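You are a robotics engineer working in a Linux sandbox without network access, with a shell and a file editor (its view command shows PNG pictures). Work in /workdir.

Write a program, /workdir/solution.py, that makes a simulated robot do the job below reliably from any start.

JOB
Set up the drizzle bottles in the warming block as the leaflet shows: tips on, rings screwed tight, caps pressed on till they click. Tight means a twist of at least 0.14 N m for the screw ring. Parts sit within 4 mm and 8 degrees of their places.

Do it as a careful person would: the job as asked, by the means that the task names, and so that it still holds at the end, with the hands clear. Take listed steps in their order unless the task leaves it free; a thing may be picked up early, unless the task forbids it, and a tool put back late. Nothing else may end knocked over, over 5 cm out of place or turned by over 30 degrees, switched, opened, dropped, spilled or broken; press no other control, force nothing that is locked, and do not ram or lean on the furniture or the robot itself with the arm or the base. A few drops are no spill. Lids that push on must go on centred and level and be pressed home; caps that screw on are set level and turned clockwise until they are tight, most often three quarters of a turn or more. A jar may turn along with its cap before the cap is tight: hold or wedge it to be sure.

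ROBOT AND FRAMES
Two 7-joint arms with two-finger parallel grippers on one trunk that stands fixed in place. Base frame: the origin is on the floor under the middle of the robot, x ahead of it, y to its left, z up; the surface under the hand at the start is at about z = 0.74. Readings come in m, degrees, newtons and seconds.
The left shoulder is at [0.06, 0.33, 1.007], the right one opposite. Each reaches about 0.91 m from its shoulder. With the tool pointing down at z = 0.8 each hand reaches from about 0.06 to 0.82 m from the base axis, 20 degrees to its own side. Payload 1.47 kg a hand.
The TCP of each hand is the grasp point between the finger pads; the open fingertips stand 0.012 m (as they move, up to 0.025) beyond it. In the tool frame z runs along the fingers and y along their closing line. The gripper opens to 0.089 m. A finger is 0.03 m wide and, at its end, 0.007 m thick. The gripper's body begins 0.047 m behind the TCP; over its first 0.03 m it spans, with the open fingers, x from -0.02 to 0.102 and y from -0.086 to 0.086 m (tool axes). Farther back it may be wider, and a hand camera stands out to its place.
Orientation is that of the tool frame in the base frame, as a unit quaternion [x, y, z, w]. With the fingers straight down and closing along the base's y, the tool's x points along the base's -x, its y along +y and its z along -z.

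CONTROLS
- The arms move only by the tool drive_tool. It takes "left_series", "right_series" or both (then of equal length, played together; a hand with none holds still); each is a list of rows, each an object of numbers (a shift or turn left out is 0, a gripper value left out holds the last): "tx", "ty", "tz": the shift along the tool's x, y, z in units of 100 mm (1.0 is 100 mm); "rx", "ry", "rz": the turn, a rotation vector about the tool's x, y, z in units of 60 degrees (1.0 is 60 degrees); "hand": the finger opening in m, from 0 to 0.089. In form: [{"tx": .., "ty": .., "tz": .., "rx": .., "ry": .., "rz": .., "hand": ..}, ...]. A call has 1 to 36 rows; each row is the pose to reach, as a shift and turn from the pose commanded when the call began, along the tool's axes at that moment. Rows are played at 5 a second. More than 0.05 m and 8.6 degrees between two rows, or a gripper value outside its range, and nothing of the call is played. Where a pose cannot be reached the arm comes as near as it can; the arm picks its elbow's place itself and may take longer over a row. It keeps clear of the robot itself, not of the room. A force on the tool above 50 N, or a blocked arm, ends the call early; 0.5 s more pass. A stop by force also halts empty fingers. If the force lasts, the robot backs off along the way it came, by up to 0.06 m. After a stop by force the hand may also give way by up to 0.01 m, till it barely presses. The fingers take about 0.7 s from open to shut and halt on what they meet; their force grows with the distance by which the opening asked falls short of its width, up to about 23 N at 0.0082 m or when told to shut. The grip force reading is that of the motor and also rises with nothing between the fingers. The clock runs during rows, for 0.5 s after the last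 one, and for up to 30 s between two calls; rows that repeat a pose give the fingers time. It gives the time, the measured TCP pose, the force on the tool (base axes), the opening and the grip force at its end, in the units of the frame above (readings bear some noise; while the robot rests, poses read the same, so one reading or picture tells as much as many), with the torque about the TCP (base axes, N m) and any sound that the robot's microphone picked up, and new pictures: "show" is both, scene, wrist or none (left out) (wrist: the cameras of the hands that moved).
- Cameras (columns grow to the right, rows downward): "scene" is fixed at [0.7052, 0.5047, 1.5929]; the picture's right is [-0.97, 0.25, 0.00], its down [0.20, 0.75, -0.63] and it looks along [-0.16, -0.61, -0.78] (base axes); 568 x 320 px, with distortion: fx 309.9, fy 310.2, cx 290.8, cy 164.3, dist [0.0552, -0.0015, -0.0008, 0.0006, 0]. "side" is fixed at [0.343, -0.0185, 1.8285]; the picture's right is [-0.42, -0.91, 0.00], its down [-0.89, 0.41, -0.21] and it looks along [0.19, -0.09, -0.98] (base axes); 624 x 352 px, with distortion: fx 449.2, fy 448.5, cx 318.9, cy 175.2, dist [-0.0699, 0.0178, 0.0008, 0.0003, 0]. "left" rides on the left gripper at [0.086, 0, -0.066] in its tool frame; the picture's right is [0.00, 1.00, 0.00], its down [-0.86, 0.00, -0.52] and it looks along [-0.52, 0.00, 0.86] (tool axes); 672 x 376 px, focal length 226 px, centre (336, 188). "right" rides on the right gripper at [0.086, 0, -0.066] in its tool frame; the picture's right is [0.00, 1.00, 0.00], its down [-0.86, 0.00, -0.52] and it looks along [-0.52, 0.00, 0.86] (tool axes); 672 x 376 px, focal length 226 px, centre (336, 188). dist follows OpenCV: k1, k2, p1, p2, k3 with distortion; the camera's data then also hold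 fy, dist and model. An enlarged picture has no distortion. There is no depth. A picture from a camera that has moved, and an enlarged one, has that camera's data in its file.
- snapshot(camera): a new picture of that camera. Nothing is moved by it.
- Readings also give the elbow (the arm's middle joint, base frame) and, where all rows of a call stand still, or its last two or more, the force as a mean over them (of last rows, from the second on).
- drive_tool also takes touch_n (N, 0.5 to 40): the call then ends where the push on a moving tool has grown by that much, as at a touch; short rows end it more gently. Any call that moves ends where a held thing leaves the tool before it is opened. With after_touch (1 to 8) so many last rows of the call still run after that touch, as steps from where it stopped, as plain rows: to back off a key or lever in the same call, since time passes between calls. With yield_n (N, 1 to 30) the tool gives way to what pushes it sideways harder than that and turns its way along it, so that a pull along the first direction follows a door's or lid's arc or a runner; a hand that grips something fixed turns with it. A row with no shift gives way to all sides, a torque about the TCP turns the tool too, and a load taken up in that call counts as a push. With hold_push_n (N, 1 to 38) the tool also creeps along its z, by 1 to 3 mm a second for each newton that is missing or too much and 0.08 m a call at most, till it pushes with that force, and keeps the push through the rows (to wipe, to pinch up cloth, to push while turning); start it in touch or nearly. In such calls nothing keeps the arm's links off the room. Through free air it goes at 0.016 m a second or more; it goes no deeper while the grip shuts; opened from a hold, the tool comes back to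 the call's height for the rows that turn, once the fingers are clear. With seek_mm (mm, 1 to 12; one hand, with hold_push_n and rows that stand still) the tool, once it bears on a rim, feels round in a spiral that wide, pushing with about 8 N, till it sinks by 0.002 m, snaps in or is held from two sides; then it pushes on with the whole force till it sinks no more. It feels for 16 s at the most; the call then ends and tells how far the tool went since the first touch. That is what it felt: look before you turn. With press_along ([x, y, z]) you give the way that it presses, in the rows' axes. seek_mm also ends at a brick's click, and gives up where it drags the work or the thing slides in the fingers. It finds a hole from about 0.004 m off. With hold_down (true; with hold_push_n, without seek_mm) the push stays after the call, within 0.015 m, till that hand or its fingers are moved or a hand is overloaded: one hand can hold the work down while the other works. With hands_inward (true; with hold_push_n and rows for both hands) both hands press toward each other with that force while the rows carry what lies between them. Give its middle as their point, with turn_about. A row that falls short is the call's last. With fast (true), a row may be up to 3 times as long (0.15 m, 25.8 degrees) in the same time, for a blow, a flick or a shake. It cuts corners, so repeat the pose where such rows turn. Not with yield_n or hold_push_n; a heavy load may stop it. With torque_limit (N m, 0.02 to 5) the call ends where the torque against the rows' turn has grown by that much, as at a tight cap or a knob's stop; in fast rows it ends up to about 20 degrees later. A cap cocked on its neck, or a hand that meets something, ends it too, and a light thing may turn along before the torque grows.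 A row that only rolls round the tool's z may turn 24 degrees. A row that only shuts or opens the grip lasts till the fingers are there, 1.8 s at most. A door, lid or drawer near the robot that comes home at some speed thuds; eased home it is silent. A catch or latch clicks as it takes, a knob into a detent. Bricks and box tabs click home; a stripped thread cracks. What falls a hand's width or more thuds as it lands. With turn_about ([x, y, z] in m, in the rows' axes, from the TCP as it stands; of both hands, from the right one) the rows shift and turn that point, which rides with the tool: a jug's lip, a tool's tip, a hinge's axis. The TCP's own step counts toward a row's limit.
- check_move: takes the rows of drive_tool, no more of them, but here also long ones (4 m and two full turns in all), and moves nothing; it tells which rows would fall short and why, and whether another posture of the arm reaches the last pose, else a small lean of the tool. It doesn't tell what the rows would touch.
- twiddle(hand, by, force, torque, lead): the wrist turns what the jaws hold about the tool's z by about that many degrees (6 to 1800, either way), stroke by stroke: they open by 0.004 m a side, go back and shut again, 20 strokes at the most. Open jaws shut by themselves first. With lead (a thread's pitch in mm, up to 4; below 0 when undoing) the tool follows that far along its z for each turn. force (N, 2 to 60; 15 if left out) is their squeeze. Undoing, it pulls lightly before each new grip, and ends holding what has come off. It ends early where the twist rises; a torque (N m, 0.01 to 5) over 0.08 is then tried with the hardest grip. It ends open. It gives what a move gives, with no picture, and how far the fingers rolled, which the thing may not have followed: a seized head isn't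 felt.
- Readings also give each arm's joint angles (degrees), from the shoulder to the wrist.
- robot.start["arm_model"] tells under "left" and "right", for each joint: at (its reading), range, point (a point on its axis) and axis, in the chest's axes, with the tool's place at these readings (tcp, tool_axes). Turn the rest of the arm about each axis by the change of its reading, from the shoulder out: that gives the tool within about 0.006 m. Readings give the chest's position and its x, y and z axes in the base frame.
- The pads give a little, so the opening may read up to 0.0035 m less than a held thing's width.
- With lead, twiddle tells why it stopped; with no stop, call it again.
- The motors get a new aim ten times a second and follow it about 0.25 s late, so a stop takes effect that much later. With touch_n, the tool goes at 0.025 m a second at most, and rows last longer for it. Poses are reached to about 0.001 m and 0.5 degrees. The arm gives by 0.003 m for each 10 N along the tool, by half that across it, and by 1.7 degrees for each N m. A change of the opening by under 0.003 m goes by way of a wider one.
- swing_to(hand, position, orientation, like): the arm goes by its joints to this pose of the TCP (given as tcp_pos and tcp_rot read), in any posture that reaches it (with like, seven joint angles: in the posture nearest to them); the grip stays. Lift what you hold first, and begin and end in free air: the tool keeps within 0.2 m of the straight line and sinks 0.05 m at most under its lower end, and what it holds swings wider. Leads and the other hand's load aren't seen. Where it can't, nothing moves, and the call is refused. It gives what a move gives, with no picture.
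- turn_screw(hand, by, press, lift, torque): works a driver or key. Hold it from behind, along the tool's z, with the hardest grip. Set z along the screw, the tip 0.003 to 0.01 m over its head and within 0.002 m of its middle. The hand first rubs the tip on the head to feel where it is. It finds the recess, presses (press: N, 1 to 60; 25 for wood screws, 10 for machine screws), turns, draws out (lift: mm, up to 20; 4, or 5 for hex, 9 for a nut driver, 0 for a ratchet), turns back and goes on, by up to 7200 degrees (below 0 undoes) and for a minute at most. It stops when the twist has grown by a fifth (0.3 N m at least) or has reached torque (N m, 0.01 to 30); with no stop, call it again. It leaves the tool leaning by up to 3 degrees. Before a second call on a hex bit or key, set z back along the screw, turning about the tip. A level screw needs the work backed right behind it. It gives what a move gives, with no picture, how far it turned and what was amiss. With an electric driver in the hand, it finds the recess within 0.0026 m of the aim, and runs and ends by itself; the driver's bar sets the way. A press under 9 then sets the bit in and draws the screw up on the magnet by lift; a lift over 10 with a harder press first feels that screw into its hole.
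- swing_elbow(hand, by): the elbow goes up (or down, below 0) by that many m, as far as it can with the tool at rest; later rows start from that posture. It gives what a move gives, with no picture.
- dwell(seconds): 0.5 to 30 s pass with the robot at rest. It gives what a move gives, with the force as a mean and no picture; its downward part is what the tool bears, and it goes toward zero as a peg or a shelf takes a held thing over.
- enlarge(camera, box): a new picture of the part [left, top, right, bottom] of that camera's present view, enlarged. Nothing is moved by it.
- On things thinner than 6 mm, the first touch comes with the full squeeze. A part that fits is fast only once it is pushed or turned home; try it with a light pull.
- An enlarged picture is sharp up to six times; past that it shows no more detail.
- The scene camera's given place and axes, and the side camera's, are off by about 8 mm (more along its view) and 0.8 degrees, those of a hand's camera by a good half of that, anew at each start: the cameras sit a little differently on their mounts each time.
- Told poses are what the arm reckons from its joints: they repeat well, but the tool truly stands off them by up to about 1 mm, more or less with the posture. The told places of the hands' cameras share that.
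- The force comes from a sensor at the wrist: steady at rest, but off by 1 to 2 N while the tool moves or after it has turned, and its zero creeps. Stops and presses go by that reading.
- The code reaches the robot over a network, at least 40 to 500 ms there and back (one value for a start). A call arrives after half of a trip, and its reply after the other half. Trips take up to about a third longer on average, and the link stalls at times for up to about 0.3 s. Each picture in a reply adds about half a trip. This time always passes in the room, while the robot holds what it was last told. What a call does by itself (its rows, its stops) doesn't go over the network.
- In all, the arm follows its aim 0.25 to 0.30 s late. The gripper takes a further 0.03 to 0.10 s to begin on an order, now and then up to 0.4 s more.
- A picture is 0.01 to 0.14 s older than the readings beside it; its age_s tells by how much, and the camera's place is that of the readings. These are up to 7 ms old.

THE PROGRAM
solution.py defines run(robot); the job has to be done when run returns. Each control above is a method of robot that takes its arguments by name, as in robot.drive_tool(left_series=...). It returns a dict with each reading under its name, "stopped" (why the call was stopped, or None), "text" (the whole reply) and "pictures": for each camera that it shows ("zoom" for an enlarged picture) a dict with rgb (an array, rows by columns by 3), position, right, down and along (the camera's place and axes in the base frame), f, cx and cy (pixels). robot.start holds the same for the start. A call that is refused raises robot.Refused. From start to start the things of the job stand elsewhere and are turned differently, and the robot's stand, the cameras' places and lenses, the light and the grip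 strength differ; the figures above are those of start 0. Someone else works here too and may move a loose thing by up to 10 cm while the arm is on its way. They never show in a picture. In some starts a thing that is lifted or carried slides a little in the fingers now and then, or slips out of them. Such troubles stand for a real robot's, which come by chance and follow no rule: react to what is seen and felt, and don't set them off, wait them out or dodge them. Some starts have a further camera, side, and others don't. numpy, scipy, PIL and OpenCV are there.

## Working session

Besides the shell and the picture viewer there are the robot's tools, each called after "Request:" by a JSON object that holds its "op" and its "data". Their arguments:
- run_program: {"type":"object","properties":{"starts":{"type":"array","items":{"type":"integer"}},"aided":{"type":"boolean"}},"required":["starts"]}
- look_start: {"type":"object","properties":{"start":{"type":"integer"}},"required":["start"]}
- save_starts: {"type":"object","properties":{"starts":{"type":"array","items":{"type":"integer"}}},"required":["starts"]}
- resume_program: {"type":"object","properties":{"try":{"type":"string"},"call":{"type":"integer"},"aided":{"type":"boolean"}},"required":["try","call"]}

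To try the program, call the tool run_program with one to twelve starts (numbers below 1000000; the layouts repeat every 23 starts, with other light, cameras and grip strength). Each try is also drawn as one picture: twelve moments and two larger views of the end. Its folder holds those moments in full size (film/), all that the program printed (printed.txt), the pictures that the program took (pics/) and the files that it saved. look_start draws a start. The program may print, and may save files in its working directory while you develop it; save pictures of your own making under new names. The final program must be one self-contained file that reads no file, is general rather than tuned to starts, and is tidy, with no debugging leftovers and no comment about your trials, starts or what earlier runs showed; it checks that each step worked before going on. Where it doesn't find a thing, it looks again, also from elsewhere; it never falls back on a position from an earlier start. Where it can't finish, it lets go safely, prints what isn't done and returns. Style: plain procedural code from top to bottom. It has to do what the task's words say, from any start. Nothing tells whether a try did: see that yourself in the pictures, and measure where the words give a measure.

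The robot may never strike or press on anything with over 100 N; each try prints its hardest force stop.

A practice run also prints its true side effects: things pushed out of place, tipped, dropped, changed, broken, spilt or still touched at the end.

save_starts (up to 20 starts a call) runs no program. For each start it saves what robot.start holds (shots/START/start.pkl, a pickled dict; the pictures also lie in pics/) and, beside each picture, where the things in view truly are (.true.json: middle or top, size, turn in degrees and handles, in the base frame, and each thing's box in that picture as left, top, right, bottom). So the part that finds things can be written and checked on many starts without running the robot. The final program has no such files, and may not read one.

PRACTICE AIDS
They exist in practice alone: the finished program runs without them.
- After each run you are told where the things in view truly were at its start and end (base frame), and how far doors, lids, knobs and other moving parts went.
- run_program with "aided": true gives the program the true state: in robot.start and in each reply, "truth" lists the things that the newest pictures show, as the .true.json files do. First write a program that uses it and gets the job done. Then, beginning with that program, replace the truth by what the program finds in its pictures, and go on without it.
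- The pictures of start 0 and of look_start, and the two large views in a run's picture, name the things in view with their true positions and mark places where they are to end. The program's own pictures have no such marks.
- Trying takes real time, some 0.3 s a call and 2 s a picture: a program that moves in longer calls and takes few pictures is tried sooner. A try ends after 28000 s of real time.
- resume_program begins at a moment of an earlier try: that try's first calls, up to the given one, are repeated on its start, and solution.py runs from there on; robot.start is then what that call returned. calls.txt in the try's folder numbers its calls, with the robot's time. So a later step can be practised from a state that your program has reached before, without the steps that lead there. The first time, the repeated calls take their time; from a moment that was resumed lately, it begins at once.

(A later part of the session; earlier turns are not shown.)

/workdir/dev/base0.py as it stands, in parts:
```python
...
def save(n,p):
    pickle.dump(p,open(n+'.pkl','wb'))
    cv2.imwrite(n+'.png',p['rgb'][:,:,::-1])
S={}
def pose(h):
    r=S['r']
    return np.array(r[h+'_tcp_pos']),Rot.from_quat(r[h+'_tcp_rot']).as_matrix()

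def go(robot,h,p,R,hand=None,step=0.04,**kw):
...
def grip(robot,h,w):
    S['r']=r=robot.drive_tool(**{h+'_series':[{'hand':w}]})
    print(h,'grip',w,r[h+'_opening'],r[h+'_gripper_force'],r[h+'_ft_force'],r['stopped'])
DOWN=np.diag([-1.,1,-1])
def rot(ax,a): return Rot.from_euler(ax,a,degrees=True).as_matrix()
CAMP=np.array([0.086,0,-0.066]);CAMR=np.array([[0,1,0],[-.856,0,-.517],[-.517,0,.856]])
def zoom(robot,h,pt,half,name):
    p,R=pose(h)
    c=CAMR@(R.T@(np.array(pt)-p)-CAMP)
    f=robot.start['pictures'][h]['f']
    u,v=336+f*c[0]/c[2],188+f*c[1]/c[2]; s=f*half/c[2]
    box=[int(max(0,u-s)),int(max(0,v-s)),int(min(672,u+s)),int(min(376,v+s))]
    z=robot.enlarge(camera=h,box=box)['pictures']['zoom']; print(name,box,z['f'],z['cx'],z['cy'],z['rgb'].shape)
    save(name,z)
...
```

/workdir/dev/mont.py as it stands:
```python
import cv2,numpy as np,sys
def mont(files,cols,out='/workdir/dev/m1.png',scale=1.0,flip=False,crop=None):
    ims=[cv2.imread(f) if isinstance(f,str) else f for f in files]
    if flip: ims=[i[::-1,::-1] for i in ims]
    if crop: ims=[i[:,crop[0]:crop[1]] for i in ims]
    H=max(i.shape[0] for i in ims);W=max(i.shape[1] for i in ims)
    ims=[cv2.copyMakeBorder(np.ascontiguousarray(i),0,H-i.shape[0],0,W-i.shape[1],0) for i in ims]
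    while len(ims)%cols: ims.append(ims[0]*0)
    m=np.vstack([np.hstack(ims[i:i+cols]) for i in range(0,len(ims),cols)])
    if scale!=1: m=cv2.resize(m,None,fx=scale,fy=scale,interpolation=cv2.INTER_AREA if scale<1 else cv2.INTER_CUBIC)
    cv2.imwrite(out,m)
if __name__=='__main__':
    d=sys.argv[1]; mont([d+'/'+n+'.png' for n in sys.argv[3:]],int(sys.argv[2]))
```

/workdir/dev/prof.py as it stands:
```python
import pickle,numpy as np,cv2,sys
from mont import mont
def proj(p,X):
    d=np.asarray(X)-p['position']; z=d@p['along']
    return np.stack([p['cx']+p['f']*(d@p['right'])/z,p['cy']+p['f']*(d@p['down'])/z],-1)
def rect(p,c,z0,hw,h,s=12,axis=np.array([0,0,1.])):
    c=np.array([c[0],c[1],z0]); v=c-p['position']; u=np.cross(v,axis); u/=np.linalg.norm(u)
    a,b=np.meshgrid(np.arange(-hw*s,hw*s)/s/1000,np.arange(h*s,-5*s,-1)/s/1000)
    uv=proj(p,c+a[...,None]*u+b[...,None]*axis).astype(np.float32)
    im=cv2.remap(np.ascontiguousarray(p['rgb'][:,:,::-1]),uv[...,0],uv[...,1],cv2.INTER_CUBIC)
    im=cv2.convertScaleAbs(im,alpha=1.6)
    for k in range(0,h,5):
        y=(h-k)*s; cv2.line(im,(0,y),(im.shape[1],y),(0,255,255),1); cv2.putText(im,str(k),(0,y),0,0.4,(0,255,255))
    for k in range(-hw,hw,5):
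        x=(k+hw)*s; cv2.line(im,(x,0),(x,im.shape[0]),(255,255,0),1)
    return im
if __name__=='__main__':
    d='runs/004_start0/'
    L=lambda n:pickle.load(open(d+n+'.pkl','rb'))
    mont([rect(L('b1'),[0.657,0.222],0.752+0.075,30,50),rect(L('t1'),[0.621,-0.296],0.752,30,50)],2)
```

```bash
cd /workdir; head -12 runs/006_start0/printed.txt | cut -c1-400;  cat runs/006_start0/calls.txt | sed -n 38,52p
```

```text
   | clock: 160.9 | fingers rolled: 720.0 | strokes: 5 ['stopped', 'text', 'clock', 'fingers rolled', 'strokes', 'truth', 'pictures']
[0.564, -0.019, 0.8928] [-0.02, -0.05, 0.0] [-0.4, 0.2, 0.2]
   TRUTH screw ring [0.565, -0.02, 0.874] -175.0 0 {}
   TRUTH drizzle bottle [0.565, -0.02, 0.826] 178.0 0 {}
   | clock: 182.5 | fingers rolled: 11.0 | strokes: 2 | stopped: the twist at the wrist rose to the torque asked for ['stopped', 'text', 'clock', 'fingers rolled', 'strokes', 'truth', 'pictures']
[0.5642, -0.0191, 0.8928] [-0.11, -0.03, 0.01] [-0.3, 0.7, 1.1]
   TRUTH screw ring [0.565, -0.019, 0.874] 164.0 0 {}
   TRUTH drizzle bottle [0.565, -0.019, 0.826] -179.0 0 {}
right go [ 0.565 -0.02   1.   ] -> [0.5652, -0.0199, 1.0007] F [-0.4, 0.8, 0.8] open 0.0524 0.1 None
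right go [ 0.496 -0.282  0.95 ] -> [0.4955, -0.2822, 0.9501] F [0.0, 0.3, -0.3] open 0.0524 0.0 None
right go [ 0.496 -0.282  0.782] -> [0.496, -0.2821, 0.7817] F [0.0, 0.2, 0.0] open 0.0405 0.1 None
right grip 0.0 0.0143 23.2 [-0.3, 0.0, 0.1] None
38 109.8 s twiddle
39 110.0 s snapshot
40 110.1 s enlarge
41 160.9 s twiddle
42 161.0 s snapshot
43 161.2 s snapshot
44 182.5 s twiddle
45 182.6 s snapshot
46 182.8 s snapshot
47 184.2 s drive_tool
48 189.5 s drive_tool
49 191.2 s drive_tool
50 192.4 s drive_tool
51 194.1 s drive_tool
52 196.3 s drive_tool
```

View /workdir/runs/006_start0/film.png

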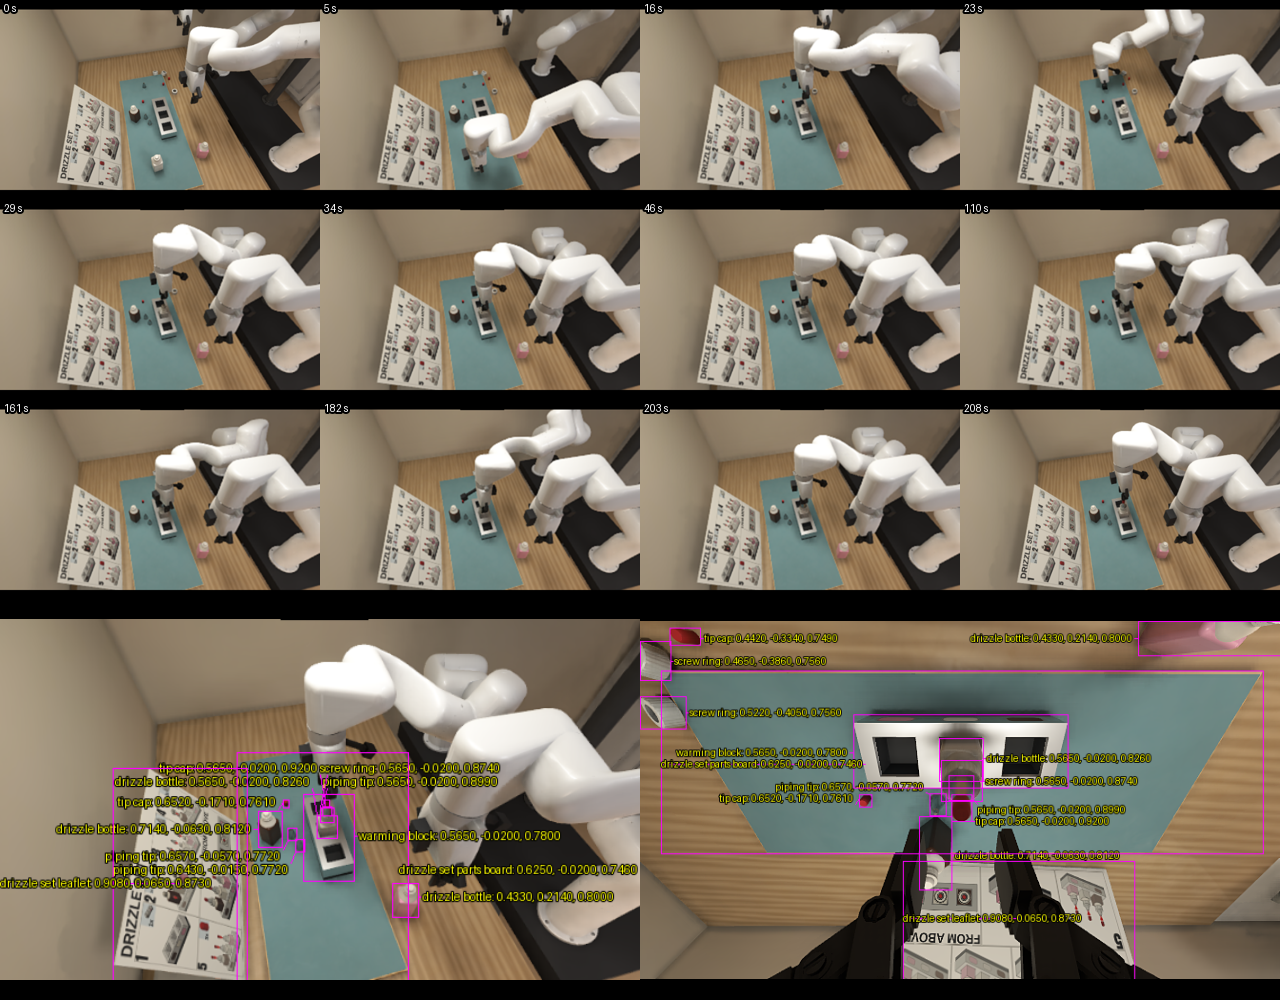

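```bash
cd /workdir; cat dev/base0.py > solution.py; cat >> solution.py <<'E'
def look_R(along,up):
    a=np.array(along,float);a/=np.linalg.norm(a); r=np.cross(up,a);r/=np.linalg.norm(r); d=np.cross(a,r)
    return np.array([r,d,a]).T@CAMR
def run(robot):
    S['r']=robot.start
    h='right'
    # fingertip probing
    for op in (0.0,0.014,0.036,0.05,0.07):
        go(robot,h,[0.40,-0.28,0.775],DOWN,hand=op); grip(robot,h,op)
        go(robot,h,[0.40,-0.28,0.745],DOWN,touch_n=2,step=0.002)
    go(robot,h,[0.40,-0.28,0.9],DOWN,hand=0.014)
    for t in (-20,30,50):
        R=rot('y',t)@DOWN
        go(robot,h,[0.36,-0.28,0.785],R)
        go(robot,h,[0.36,-0.28,0.75],R,touch_n=2,step=0.002)
        go(robot,h,[0.36,-0.28,0.8],R)
    go(robot,h,[0.496,-0.282,0.9],DOWN)
    go(robot,h,[0.496,-0.282,0.752+0.03],DOWN,hand=0.04)
    grip(robot,h,0.0)
    go(robot,h,[0.496,-0.282,0.98],DOWN)
    go(robot,h,[0.45,-0.15,1.0],DOWN)
    R=look_R([0,-1,0],[0,0,1]); R=Rot.from_matrix(R).as_matrix()
    r=robot.swing_to(hand='left',position=list(np.array([0.45,0.12,1.08])-R@CAMP),orientation=list(Rot.from_matrix(R).as_quat())); S['r']=r; print(r['text'])
    save('g1',robot.snapshot(camera='left')['pictures']['left'])
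    zoom(robot,'left',[0.45,-0.15,1.02],0.06,'g1z')
    go(robot,h,[0.45,-0.15,1.0],rot('z',90)@DOWN)
    save('g2',robot.snapshot(camera='left')['pictures']['left'])
    zoom(robot,'left',[0.45,-0.15,1.02],0.06,'g2z')
    go(robot,h,[0.45,-0.12,1.1],rot('x',70)@rot('z',90)@DOWN)
    p,R=pose(h)
    zoom(robot,'left',p+R[:,2]*0.022,0.02,'g3z')
    print(S['r']['text'])
E
```

```text
(no output)
```

Request:
{"op": "run_program", "data": {"starts": [0]}}

```text
start 0: the program ran to its end; ended at 61 s after 38 calls; force stops 0; side effects: db cap is still touched; picture: runs/007_start0/film.png
truly, at the start (base frame, m): drizzle bottle middle [0.714, -0.063, 0.812], turned -139.0 degrees; piping tip middle [0.621, -0.296, 0.772], turned -59.0 degrees; drizzle bottle middle [0.657, 0.222, 0.812], turned -175.0 degrees; piping tip middle [0.657, -0.057, 0.772], turned -174.0 degrees; drizzle bottle middle [0.433, 0.214, 0.8], turned -107.0 degrees; piping tip middle [0.643, -0.015, 0.772], turned 80.0 degrees; screw ring middle [0.465, -0.386, 0.756], turned 96.0 degrees; tip cap middle [0.652, -0.171, 0.761], turned 104.0 degrees; screw ring middle [0.441, -0.208, 0.75], turned -7.0 degrees; tip cap middle [0.442, -0.334, 0.749], turned -121.0 degrees; screw ring middle [0.522, -0.405, 0.756], turned -11.0 degrees; tip cap middle [0.496, -0.282, 0.761], turned 47.0 degrees; warming block middle [0.565, -0.02, 0.78], turned -90.0 degrees; drizzle set parts board middle [0.625, -0.02, 0.746], turned -90.0 degrees
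truly, at the end (base frame, m): drizzle bottle middle [0.714, -0.063, 0.812], turned -139.0 degrees; piping tip middle [0.621, -0.296, 0.772], turned -59.0 degrees; drizzle bottle middle [0.657, 0.222, 0.812], turned -175.0 degrees; piping tip middle [0.657, -0.057, 0.772], turned -174.0 degrees; drizzle bottle middle [0.433, 0.214, 0.8], turned -107.0 degrees; piping tip middle [0.643, -0.015, 0.772], turned 80.0 degrees; screw ring middle [0.465, -0.386, 0.756], turned 96.0 degrees; tip cap middle [0.652, -0.171, 0.761], turned 104.0 degrees; screw ring middle [0.441, -0.208, 0.75], turned -7.0 degrees; tip cap middle [0.442, -0.334, 0.749], turned -121.0 degrees; screw ring middle [0.522, -0.405, 0.756], turned -11.0 degrees; tip cap middle [0.45, -0.1, 1.094], turned 162.0 degrees; warming block middle [0.565, -0.02, 0.78], turned -90.0 degrees; drizzle set parts board middle [0.625, -0.02, 0.746], turned -90.0 degrees
pose now lies on the row's line, as far along as the tool got
right go [ 0.36 -0.28  0.8 ] -> [0.3595, -0.2798, 0.7997] F [-0.1, 0.1, 0.0] open 0.0143 0.1 None
right go [ 0.496 -0.282  0.9  ] -> [0.4967, -0.282, 0.8998] F [-0.6, -0.5, 0.0] open 0.0143 0.1 None
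right go [ 0.496 -0.282  0.782] -> [0.4948, -0.2821, 0.7818] F [-0.4, -0.4, 0.2] open 0.0405 0.0 None
right grip 0.0 0.0141 22.7 [-0.3, -0.5, 0.1] None
right go [ 0.496 -0.282  0.98 ] -> [0.4962, -0.2835, 0.9802] F [-0.2, -0.8, -0.2] open 0.0141 22.8 None
right go [ 0.45 -0.15  1.  ] -> [0.4512, -0.1488, 0.9993] F [-0.3, -0.4, 0.1] open 0.0141 23.3 None
clock: 54.5
left_tcp_pos: [0.4502, 0.0195, 1.1191]
left_tcp_rot: [0.616, 0.617, -0.346, 0.348]
left_ft_force: [-0.4, -1.5, -3.8]
left_ft_torque: [-0.32, 0.0, 0.06]
left_opening: 0.0889
left_gripper_force: 0.0
left_joint angles: [15.9, -13.3, 2.4, 123.6, 64.6, 64.5, 80.7]
left_elbow: [0.0441, 0.332, 1.3039]
right_tcp_pos: [0.451, -0.1488, 0.9993]
right_tcp_rot: [-0.001, 1.0, -0.001, 0.001]
right_ft_force: [-0.3, -0.5, 0.1]
right_ft_torque: [0.06, -0.05, 0.01]
right_opening: 0.0141
right_gripper_force: 22.6
right_joint angles: [160.1, -39.3, -104.5, 86.8, 141.6, -83.4, 56.7]
right_elbow: [0.2619, -0.3491, 1.225]
chest position: [0.0, 0.0001, 1.0071]
chest axes: [[1.0, 0.0, 0.0], [0.0, 1.0, 0.0], [0.0, 0.0, 1.0]]
g1z [285, 88, 385, 188] 850.6 339.8 376.0 (376, 672, 3)
right go [ 0.45 -0.15  1.  ] -> [0.45, -0.1509, 1.0001] F [-0.4, -0.1, 0.8] open 0.0141 22.5 None
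g2z [285, 87, 385, 188] 842.2 339.7 376.0 (376, 672, 3)
right go [ 0.45 -0.12  1.1 ] -> [0.4491, -0.1189, 1.1007] F [-0.8, -0.6, -0.2] open 0.0141 22.8 None
g3z [314, 181, 355, 222] 2074.7 349.8 64.2 (376, 672, 3)
clock: 60.8
left_tcp_pos: [0.45, 0.019, 1.1193]
left_tcp_rot: [0.616, 0.616, -0.346, 0.348]
left_ft_force: [-0.3, -1.6, -3.8]
left_ft_torque: [-0.32, 0.0, 0.05]
left_opening: 0.0889
left_gripper_force: 0.1
left_joint angles: [15.9, -13.3, 2.4, 123.6, 64.7, 64.5, 80.7]
left_elbow: [0.0441, 0.332, 1.3039]
right_tcp_pos: [0.4491, -0.1189, 1.1007]
right_tcp_rot: [-0.578, 0.581, 0.404, 0.406]
right_ft_force: [-0.8, -0.6, -0.2]
right_ft_torque: [0.03, -0.05, -0.08]
right_opening: 0.0141
right_gripper_force: 22.8
right_joint angles: [125.1, -80.5, -62.1, 103.8, 147.7, -55.7, -39.0]
right_elbow: [0.2621, -0.5362, 1.0801]
right joints allow a turn about the tool's z of: [230.0, -160.0]
chest position: [0.0, 0.0001, 1.0071]
chest axes: [[1.0, -0.0001, 0.0], [0.0001, 1.0, 0.0], [0.0, 0.0, 1.0]]
```

```bash
cd /workdir; head -27 runs/007_start0/printed.txt | cut -c1-130; cat > dev/t2.py <<'E'
from prof import *
d='runs/007_start0/'
L=lambda n:pickle.load(open(d+n+'.pkl','rb'))
def rect2(p,c,hw,z0,z1,s,step):
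    a,b=np.meshgrid(np.arange(-hw*s,hw*s)/s/1000,np.arange(z1*s,z0*s,-1)/s/1000)
    uv=proj(p,np.array(c)+a[...,None]*np.array([-1,0,0])+b[...,None]*np.array([0,0,1])).astype(np.float32)
    im=cv2.remap(np.ascontiguousarray(p['rgb'][:,:,::-1]),uv[...,0],uv[...,1],cv2.INTER_CUBIC)
    im=(255*(im/255.)**0.6).astype(np.uint8)
    for k in range(z0,z1,step):
        y=int((z1-k)*s); cv2.line(im,(0,y),(im.shape[1],y),(0,255,255),1); cv2.putText(im,str(k),(0,y),0,0.4,(0,255,255))
    for k in range(-hw,hw,step):
        x=int((k+hw)*s); cv2.line(im,(x,0),(x,im.shape[0]),(255,255,0),1); cv2.putText(im,str(k),(x,10),0,0.3,(0,0,255))
    return im
mont([rect2(L('g1'),[0.451,-0.1488,0.9993],140,-40,280,2,20),rect2(L('g2'),[0.45,-0.151,1.0],140,-40,280,2,20),cv2.imread(d+'g3z.png')[:,100:600],rect2(L('g1z'),[0.451,-0.1488+0.014,0.9993],40,-30,60,7,10),rect2(L('g2z'),[0.45,-0.151+0.01,1.0],40,-30,60,7,10)],3)
E
python3 dev/t2.py
```

```text
right go [ 0.4   -0.28   0.775] -> [0.399, -0.2801, 0.7752] F [-0.1, -0.1, 0.0] open 0.0 17.5 None
right grip 0.0 0.0 17.0 [0.1, 0.0, -0.1] None
right go [ 0.4   -0.28   0.745] -> [0.4003, -0.2805, 0.7642] F [0.0, 0.3, 0.6] open 0.0 17.6 stopped in row 8 (right hand): the fo
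right go [ 0.4   -0.28   0.775] -> [0.3996, -0.28, 0.7748] F [-0.2, -0.6, -0.2] open 0.0141 0.0 None
right grip 0.014 0.0141 0.1 [0.0, 0.0, 0.0] None
right go [ 0.4   -0.28   0.745] -> [0.4003, -0.2792, 0.7653] F [-0.4, 0.1, 0.5] open 0.0141 0.1 stopped in row 7 (right hand): the
right go [ 0.4   -0.28   0.775] -> [0.3997, -0.2806, 0.7748] F [-0.1, -0.1, -0.2] open 0.0361 0.0 None
right grip 0.036 0.0361 0.0 [0.0, 0.1, -0.1] None
right go [ 0.4   -0.28   0.745] -> [0.3997, -0.2806, 0.7645] F [-0.2, -0.3, 1.1] open 0.0361 0.4 stopped in row 7 (right hand): th
right go [ 0.4   -0.28   0.775] -> [0.3995, -0.2801, 0.7748] F [-0.1, -0.1, 0.1] open 0.0499 0.0 None
right grip 0.05 0.0499 0.0 [-0.1, 0.0, 0.2] None
right go [ 0.4   -0.28   0.745] -> [0.3997, -0.2798, 0.7629] F [-0.1, 0.1, 0.8] open 0.0499 0.3 stopped in row 8 (right hand): the
right go [ 0.4   -0.28   0.775] -> [0.4006, -0.2802, 0.7749] F [0.0, 0.0, 0.1] open 0.07 0.0 None
right grip 0.07 0.07 0.1 [-0.1, 0.0, 0.0] None
right go [ 0.4   -0.28   0.745] -> [0.4007, -0.2796, 0.7587] F [-0.4, -0.3, 0.8] open 0.07 0.1 stopped in row 11 (right hand): the
right go [ 0.4  -0.28  0.9 ] -> [0.3992, -0.2798, 0.9005] F [-0.1, 0.3, 0.1] open 0.0143 0.1 None
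right go [ 0.36  -0.28   0.785] -> [0.3601, -0.2799, 0.7842] F [-0.1, 0.7, -0.2] open 0.0143 0.0 None
right go [ 0.36 -0.28  0.75] -> [0.3596, -0.2804, 0.7683] F [-0.3, 0.1, 1.5] open 0.0143 0.0 stopped in row 10 (right hand): the f
right go [ 0.36 -0.28  0.8 ] -> [0.3611, -0.2795, 0.8002] F [-0.6, 0.5, 0.2] open 0.0143 0.1 None
right go [ 0.36  -0.28   0.785] -> [0.3597, -0.2809, 0.7852] F [0.1, 0.5, 0.0] open 0.0143 0.0 None
right go [ 0.36 -0.28  0.75] -> [0.3594, -0.2803, 0.7693] F [0.2, -0.1, 0.2] open 0.0143 0.0 stopped in row 10 (right hand): the f
right go [ 0.36 -0.28  0.8 ] -> [0.3596, -0.2799, 0.7998] F [-0.1, 0.2, 0.0] open 0.0143 0.0 None
right go [ 0.36  -0.28   0.785] -> [0.3606, -0.28, 0.7851] F [0.2, 0.1, -0.3] open 0.0143 0.0 None
right go [ 0.36 -0.28  0.75] -> [0.3603, -0.2802, 0.7678] F [-0.1, -0.3, 0.6] open 0.0141 0.0 stopped in row 11 (right hand): the 
right go [ 0.36 -0.28  0.8 ] -> [0.3595, -0.2798, 0.7997] F [-0.1, 0.1, 0.0] open 0.0143 0.1 None
right go [ 0.496 -0.282  0.9  ] -> [0.4967, -0.282, 0.8998] F [-0.6, -0.5, 0.0] open 0.0143 0.1 None
right go [ 0.496 -0.282  0.782] -> [0.4948, -0.2821, 0.7818] F [-0.4, -0.4, 0.2] open 0.0405 0.0 None
```

View /workdir/dev/m1.png

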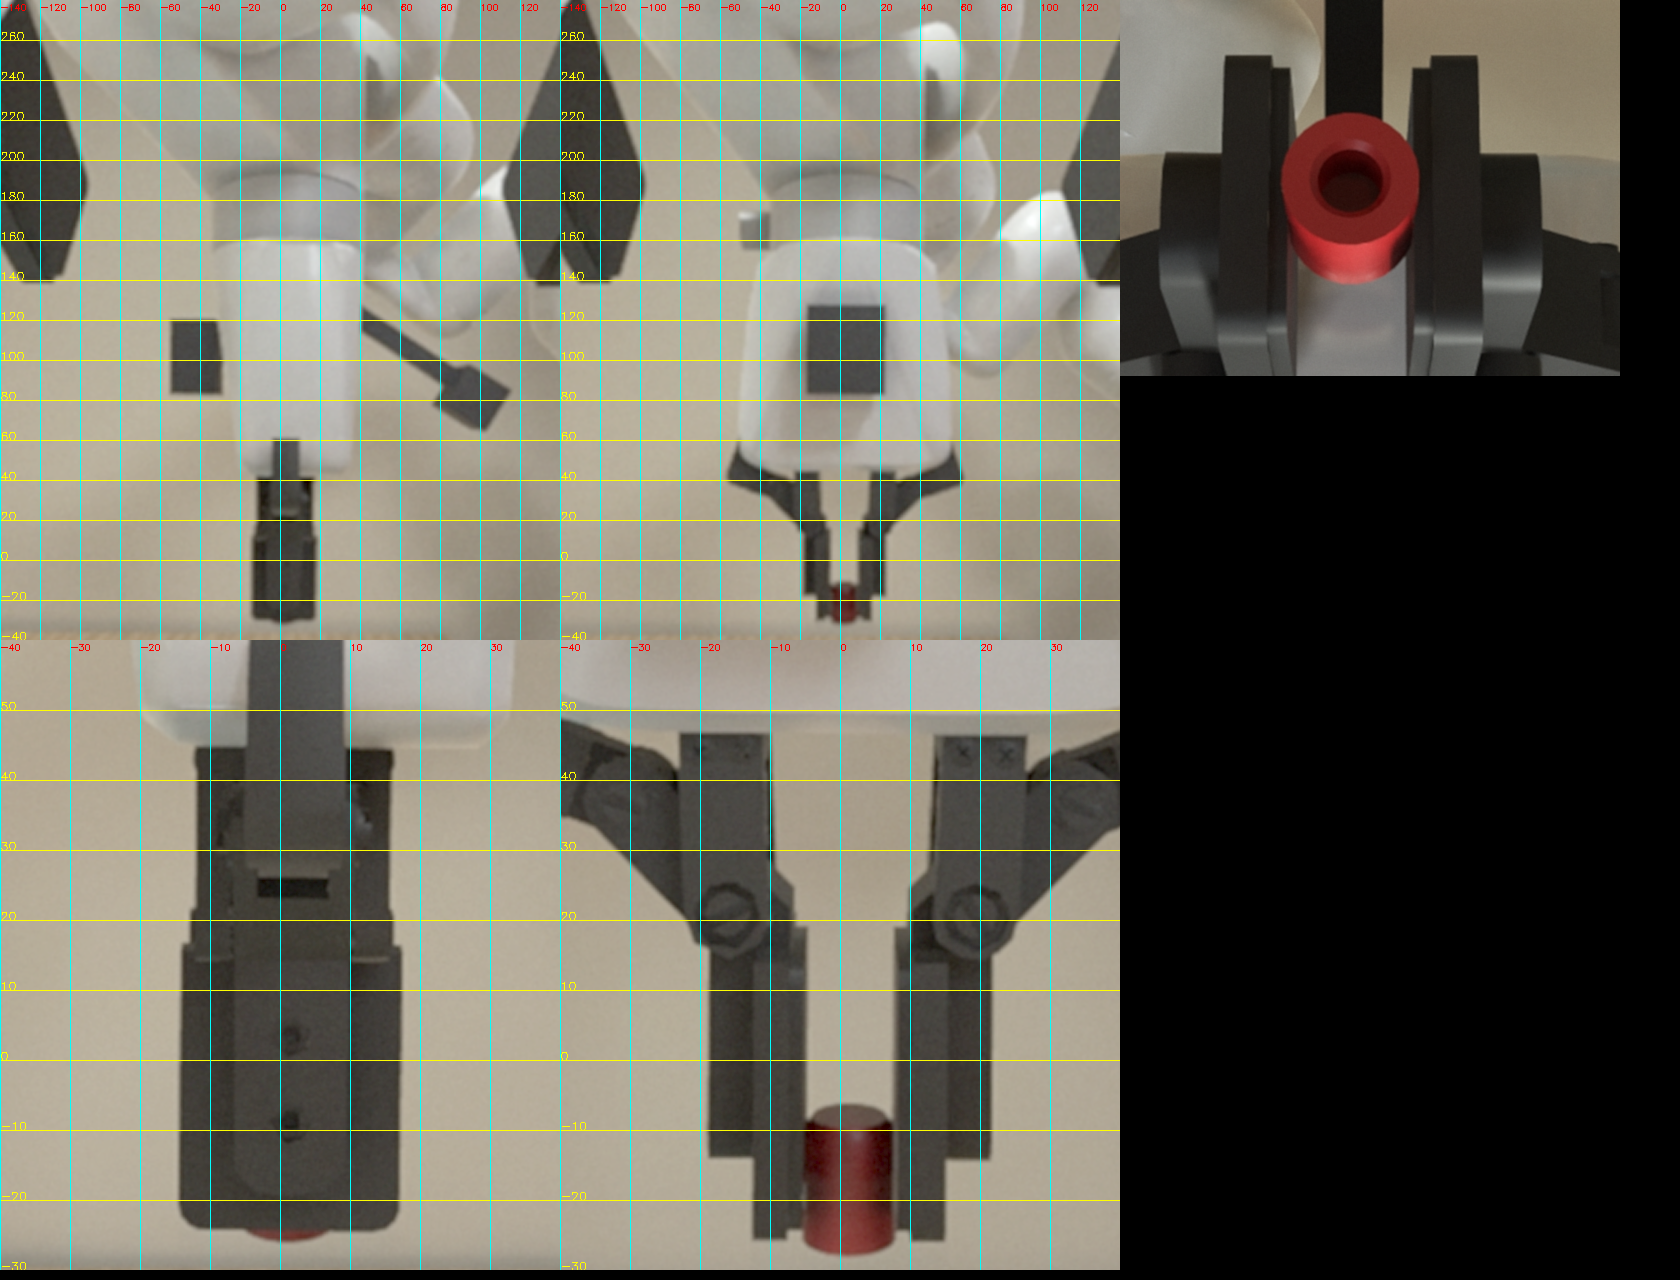

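```bash
mkdir -p /workdir/dev/src; cd /workdir/dev; cat > src/p10_base.py <<'E'
"""Sets up the drizzle bottles in the warming block: bottles, tips, screw rings, caps."""
import itertools

import cv2
import numpy as np
from scipy.spatial.transform import Rotation

# ---------------------------------------------------------------------------------------------
# Measures (m) of the set and of the robot
# ---------------------------------------------------------------------------------------------
HANDS = ("left", "right")
UP = np.array([0.0, 0.0, 1.0])
TABLE_Z = 0.74
BOARD_SIZE = np.array([0.30, 0.74, 0.012])
BOARD_AHEAD = 0.06
BLOCK_SIZE = np.array([0.080, 0.236, 0.056])
WELL_PITCH, WELL_MOUTH, WELL_DEPTH = 0.072, 0.050, 0.042

# Outlines of the round parts as (radius, height over the foot), from the foot up.
PROFILE = {
    "bottle": [(0.021, 0.082), (0.0193, 0.0885), (0.013, 0.0945), (0.0128, 0.113), (0.0088, 0.113),
               (0.0088, 0.117), (0.0072, 0.120)],
    "tip": [(0.0124, 0.0), (0.0124, 0.0015), (0.01025, 0.0015), (0.01025, 0.016), (0.0048, 0.032),
            (0.003, 0.032), (0.003, 0.039), (0.002, 0.040)],
    "ring": [(0.018, 0.0), (0.018, 0.019), (0.017, 0.020)],
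    "cap": [(0.007, 0.0), (0.007, 0.016), (0.0055, 0.018)],
}
HEIGHT = {"bottle": 0.120, "tip": 0.040, "ring": 0.020, "cap": 0.018}
RADIUS = {"bottle": 0.022, "tip": 0.0124, "ring": 0.018, "cap": 0.007}
BODY_HEIGHT = 0.082

CAMERA_AT = np.array([0.086, 0.0, -0.066])
CAMERA_AXES = np.array([[0.0, -0.856, -0.517], [1.0, 0.0, 0.0], [0.0, -0.517, 0.856]])
WIDE_OPEN = 0.089

world = {}


# ---------------------------------------------------------------------------------------------
# Geometry
# ---------------------------------------------------------------------------------------------
def length(v):
    return np.linalg.norm(v, axis=-1)


def unit(v):
    v = np.asarray(v, float)
    return v / np.maximum(length(v), 1e-12)[..., None]


def dot(a, b):
    return np.sum(a * b, axis=-1)


def apply(rot, v):
    return np.einsum("...ij,...j->...i", rot, v)


def turn(axis, degrees):
    """Rotation matrices about unit axes; axes and angles broadcast."""
    cross = np.cross(np.eye(3), np.asarray(axis, float)[..., None, :])
    angle = np.radians(degrees)[..., None, None]
    return np.eye(3) + np.sin(angle) * cross + (1 - np.cos(angle)) * (cross @ cross)


def angle_about(axis, a, b):
    """The turn about axis, in degrees, that brings a toward b."""
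    return np.degrees(np.arctan2(dot(axis, np.cross(a, b)), dot(a, b) - dot(a, axis) * dot(b, axis)))


def angle_between(a, b):
    return np.degrees(np.arccos(np.clip(dot(unit(a), unit(b)), -1, 1)))


def wrap(degrees, period=360.0):
    return (degrees + period / 2) % period - period / 2


def frame(rot=np.eye(3), at=(0.0, 0.0, 0.0)):
    """4 x 4 poses from rotations and places."""
    rot, at = np.asarray(rot, float), np.asarray(at, float)
    pose = np.zeros(np.broadcast_shapes(rot.shape[:-2], at.shape[:-1]) + (4, 4))
    pose[..., :3, :3], pose[..., :3, 3], pose[..., 3, 3] = rot, at, 1.0
    return pose


def inverse(pose):
    back = np.swapaxes(pose[..., :3, :3], -1, -2)
    return frame(back, -apply(back, pose[..., :3, 3]))


def place(pose, points):
    """Points (n x 3) of a pose's own frame in the outer frame."""
    return np.asarray(points) @ np.swapaxes(pose[..., :3, :3], -1, -2) + pose[..., None, :3, 3]


def shifted(pose, by):
    return frame(pose[..., :3, :3], pose[..., :3, 3] + by)


def backed_off(pose, by):
    return shifted(pose, -by * pose[..., :3, 2])


def tool_axes(heading, lean):
    """Fingers down, the camera on the side of heading; the fingers lean that way by lean degrees."""
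    return turn(UP, heading) @ turn([0, 1, 0], -np.asarray(lean, float)) @ np.diag([1.0, -1.0, -1.0])


# ---------------------------------------------------------------------------------------------
# Arm kinematics
# ---------------------------------------------------------------------------------------------
def load_arms(start):
    chest = frame(np.array(start["chest axes"]).T, start["chest position"])
    world["arms"] = {}
    for hand in HANDS:
        model = start["arm_model"][hand]
        axes = Rotation.from_matrix(np.array(model["tool_axes"]).T).as_matrix()
        world["arms"][hand] = dict(
            at=np.array(model["at"]), range=np.array(model["range"]), point=place(chest, model["point"]),
            axis=unit(model["axis"]) @ chest[:3, :3].T, tool=chest @ frame(axes, model["tcp"]))


def joint_motion(arm, joint, change):
    rot = turn(arm["axis"][joint], change)
    return frame(rot, arm["point"][joint] - rot @ arm["point"][joint])


def forward(hand, joints):
    """Tool pose, elbow and wrist for joint angles."""
    arm = world["arms"][hand]
    pose, marks = frame(), []
    for joint in range(7):
        pose = pose @ joint_motion(arm, joint, joints[..., joint] - arm["at"][joint])
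        marks.append(place(pose, arm["point"][joint:joint + 1])[..., 0, :])
    return pose @ arm["tool"], marks[3], marks[4]


def solve_turn(axis, a, b, value):
    """Both turns of a about axis after which its dot product with b is value (NaN where none)."""
    along = dot(a, axis) * dot(b, axis)
    size = np.hypot(dot(a, b) - along, dot(axis, np.cross(a, b)))
    with np.errstate(invalid="ignore", divide="ignore"):
        spread = np.degrees(np.arccos((value - along) / size))
    return angle_about(axis, a, b) + np.stack([spread, -spread])


def postures(hand, poses):
    """For each tool pose the handiest joint angles and how awkward they are (inf: out of reach)."""
    arm = world["arms"][hand]
    axis, shoulder, elbow, wrist = arm["axis"], arm["point"][0], arm["point"][3], arm["point"][4]
    roll = np.arange(-160.0, 161.0, 5.0) - arm["at"][6]
    six = (poses @ inverse(arm["tool"]))[:, None] @ joint_motion(arm, 6, -roll)
    reach = place(six, [wrist])[..., 0, :] - shoulder
    bends = solve_turn(axis[3], wrist - elbow, shoulder - elbow,
                       (length(wrist - elbow) ** 2 + length(shoulder - elbow) ** 2 - length(reach) ** 2) / 2)
    bend = np.where(wrap(bends[0] + arm["at"][3]) > wrap(bends[1] + arm["at"][3]), bends[0], bends[1])
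    bent = turn(axis[3], bend)
    own_reach = apply(bent, wrist - elbow) + elbow - shoulder
    aim = turn(unit(np.cross(own_reach, reach)), angle_between(own_reach, reach))
    hinge = apply(six[..., :3, :3], axis[5])
    swivel = solve_turn(unit(reach), apply(aim @ bent, axis[4]), hinge, axis[4] @ axis[5])
    upper = turn(unit(reach), swivel) @ aim
    rest = np.swapaxes(upper @ bent, -1, -2) @ six[..., :3, :3]
    fifth = angle_about(axis[4], axis[5], apply(rest, axis[5]))
    sixth = angle_about(axis[5], axis[4], apply(turn(axis[4], -fifth) @ rest, axis[4]))
    upper_axis = apply(upper, axis[2])
    second = solve_turn(axis[1], axis[2], axis[0], upper_axis @ axis[0])
    first = angle_about(axis[0], apply(turn(axis[1], second), axis[2]), upper_axis)
    third = angle_about(axis[2], axis[1], apply(turn(axis[1], -second) @ turn(axis[0], -first) @ upper, axis[1]))
    joints = wrap(np.stack(np.broadcast_arrays(first, second, third, bend, fifth, sixth, roll), -1) + arm["at"])
    slack = np.minimum(joints - arm["range"][:, 0], arm["range"][:, 1] - joints)
    elbow_at = apply(upper, elbow - shoulder)
    hoist = dot(unit(np.cross(np.cross(reach, elbow_at), reach)), unit(np.cross(np.cross(reach, UP), reach)))
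    cost = (3.0 * (1 - hoist) + np.sum(np.clip(1 - slack / 50.0, 0, 1) ** 2, -1) * 2.0
            + np.clip((length(reach) - 0.59) / 0.04, 0, None) ** 2 + np.clip(1 - np.abs(joints[..., 5]) / 25, 0, 1)
            + 0.3 * np.sum((joints[..., [0, 2, 4]] / 120.0) ** 2, -1))
    fits = (slack.min(-1) > 10) & (length(reach) < 0.640) & (hoist > 0.2) & np.isfinite(cost)
    cost = np.moveaxis(np.where(fits, cost, np.inf), 2, 0).reshape(len(poses), -1)
    joints = np.moveaxis(joints, 2, 0).reshape(len(poses), -1, 7)
    best = np.arange(len(poses)), cost.argmin(1)
    return np.nan_to_num(joints[best]), cost[best]
E
cat > t3.py <<'E'
import pickle,time
exec(open('src/p10_base.py').read())
np.set_printoptions(precision=3,suppress=True,linewidth=150)
st=pickle.load(open('../shots/0/start.pkl','rb'))
load_arms(st)
print(forward('right',np.array([160.1, -39.3, -104.5, 86.8, 141.6, -83.4, 56.7])))
for h,s in (('left',1),('right',-1)):
    P=np.array([frame(tool_axes(a,l),[x,s*y,z]) for x,y,z,a,l in [(.565,0,.9,-30*s,0),(.665,0,.9,-30*s,0),(.665,-.15,.9,-30*s,20),(.856,.225,.78,0,30),(.856,.225,.78,0,40),(.6,0,.9,0,90),(.6,0,.9,180,-90),(.37,.17,.77,180,40),(.37,.17,.77,90,40),(.55,.2,1.1,0,17),(.3,.5,1.1,0,0),(.6,0,.9,90,0)]])
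    t=time.time();q,c=postures(h,P);print(time.time()-t)
    T,e,w=forward(h,q)
    for i in range(len(P)): print(P[i,:3,3],q[i].round(),c[i].round(2),np.abs(T[i]-P[i]).max().round(4),e[i])
t=time.time();q,c=postures(h,np.tile(P,(25,1,1)));print(time.time()-t)
E
python3 t3.py
```

```text
(array([[-1.   , -0.002,  0.004,  0.451],
       [-0.002,  1.   , -0.003, -0.149],
       [-0.004, -0.003, -1.   ,  1.   ],
       [ 0.   ,  0.   ,  0.   ,  1.   ]]), array([ 0.261, -0.349,  1.226]), array([ 0.492, -0.085,  1.247]))
0.0060007572174072266
[0.565 0.    0.9  ] [29. 29.  5. 89. -3. 62.  5.] 0.02 0.0 [0.223 0.235 1.238]
[0.665 0.    0.9  ] [27. 52.  4. 51. -3. 77.  0.] 0.97 0.0 [0.293 0.21  1.148]
[ 0.665 -0.15   0.9  ] [41. 54. -3. 54. -1. 52. 10.] 0.82 0.0 [0.265 0.158 1.137]
[0.856 0.225 0.78 ] [ 8. 65.  0. 59. -9. 27. 15.] 0.46 0.0 [0.345 0.29  1.084]
[0.856 0.225 0.78 ] [  1.  63.   8.  68. -41.  12.  40.] 0.64 0.0 [0.345 0.318 1.094]
[0.6 0.  0.9] [ 66.  58. -19. 107.  59. -68.  -5.] 0.73 0.0 [0.188 0.086 1.12 ]
[0.6 0.  0.9] [  50.   30.   -5.  122. -129.   69.  -20.] 0.42 0.0 [0.185 0.186 1.235]
[0.37 0.17 0.77] [ -22.   36.   44.  119.   -9.   73. -150.] 0.81 0.0 [0.261 0.372 1.223]
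[0.37 0.17 0.77] [ 89.  28. -46. 132. -11.  56. 140.] 0.57 0.0 [0.1   0.16  1.248]
[0.55 0.2  1.1 ] [ 29.  -8. -11. 109.  -7.  63.  20.] 0.02 0.0 [0.075 0.333 1.304]
[0.3 0.5 1.1] [-35. -35.  -0. 126.  -0.  89. -35.] 0.03 0.0 [-0.044  0.259  1.277]
[0.6 0.  0.9] [ 34.  35.  -4.  79.   3.  66. 120.] 0.03 0.0 [0.238 0.213 1.215]
0.004696369171142578
[0.565 0.    0.9  ] [29. 29.  6. 89. -3. 62.  5.] 0.02 0.0 [ 0.223 -0.235  1.238]
[0.665 0.    0.9  ] [26. 52.  4. 51. -4. 77.  0.] 0.96 0.0 [ 0.293 -0.209  1.148]
[0.665 0.15  0.9  ] [40. 54. -3. 54. -1. 52. 10.] 0.81 0.0 [ 0.265 -0.158  1.137]
[ 0.856 -0.225  0.78 ] [ 8. 65.  0. 59. -9. 27. 15.] 0.46 0.0 [ 0.345 -0.29   1.084]
[ 0.856 -0.225  0.78 ] [  1.  63.   8.  68. -42.  12.  40.] 0.63 0.0 [ 0.344 -0.318  1.094]
[0.6 0.  0.9] [ 66.  58. -19. 107.  59. -68.  -5.] 0.73 0.0 [ 0.188 -0.086  1.12 ]
[0.6 0.  0.9] [  50.   30.   -5.  122. -129.   69.  -20.] 0.42 0.0 [ 0.185 -0.186  1.235]
[ 0.37 -0.17  0.77] [ -22.   36.   44.  119.   -9.   73. -150.] 0.81 0.0 [ 0.261 -0.372  1.223]
[ 0.37 -0.17  0.77] [  -6.   30.   -4.  139. -110.  -45.   15.] 0.3 0.0 [ 0.252 -0.352  1.233]
[ 0.55 -0.2   1.1 ] [ 29.  -8. -11. 109.  -7.  63.  20.] 0.02 0.0 [ 0.075 -0.333  1.304]
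[ 0.3 -0.5  1.1] [-35. -35.  -0. 126.  -0.  89. -35.] 0.03 0.0 [-0.044 -0.259  1.277]
[0.6 0.  0.9] [ 34.  35.  -4.  79.   3.  66. -60.] 0.03 0.0 [ 0.238 -0.213  1.215]
0.12604928016662598
```

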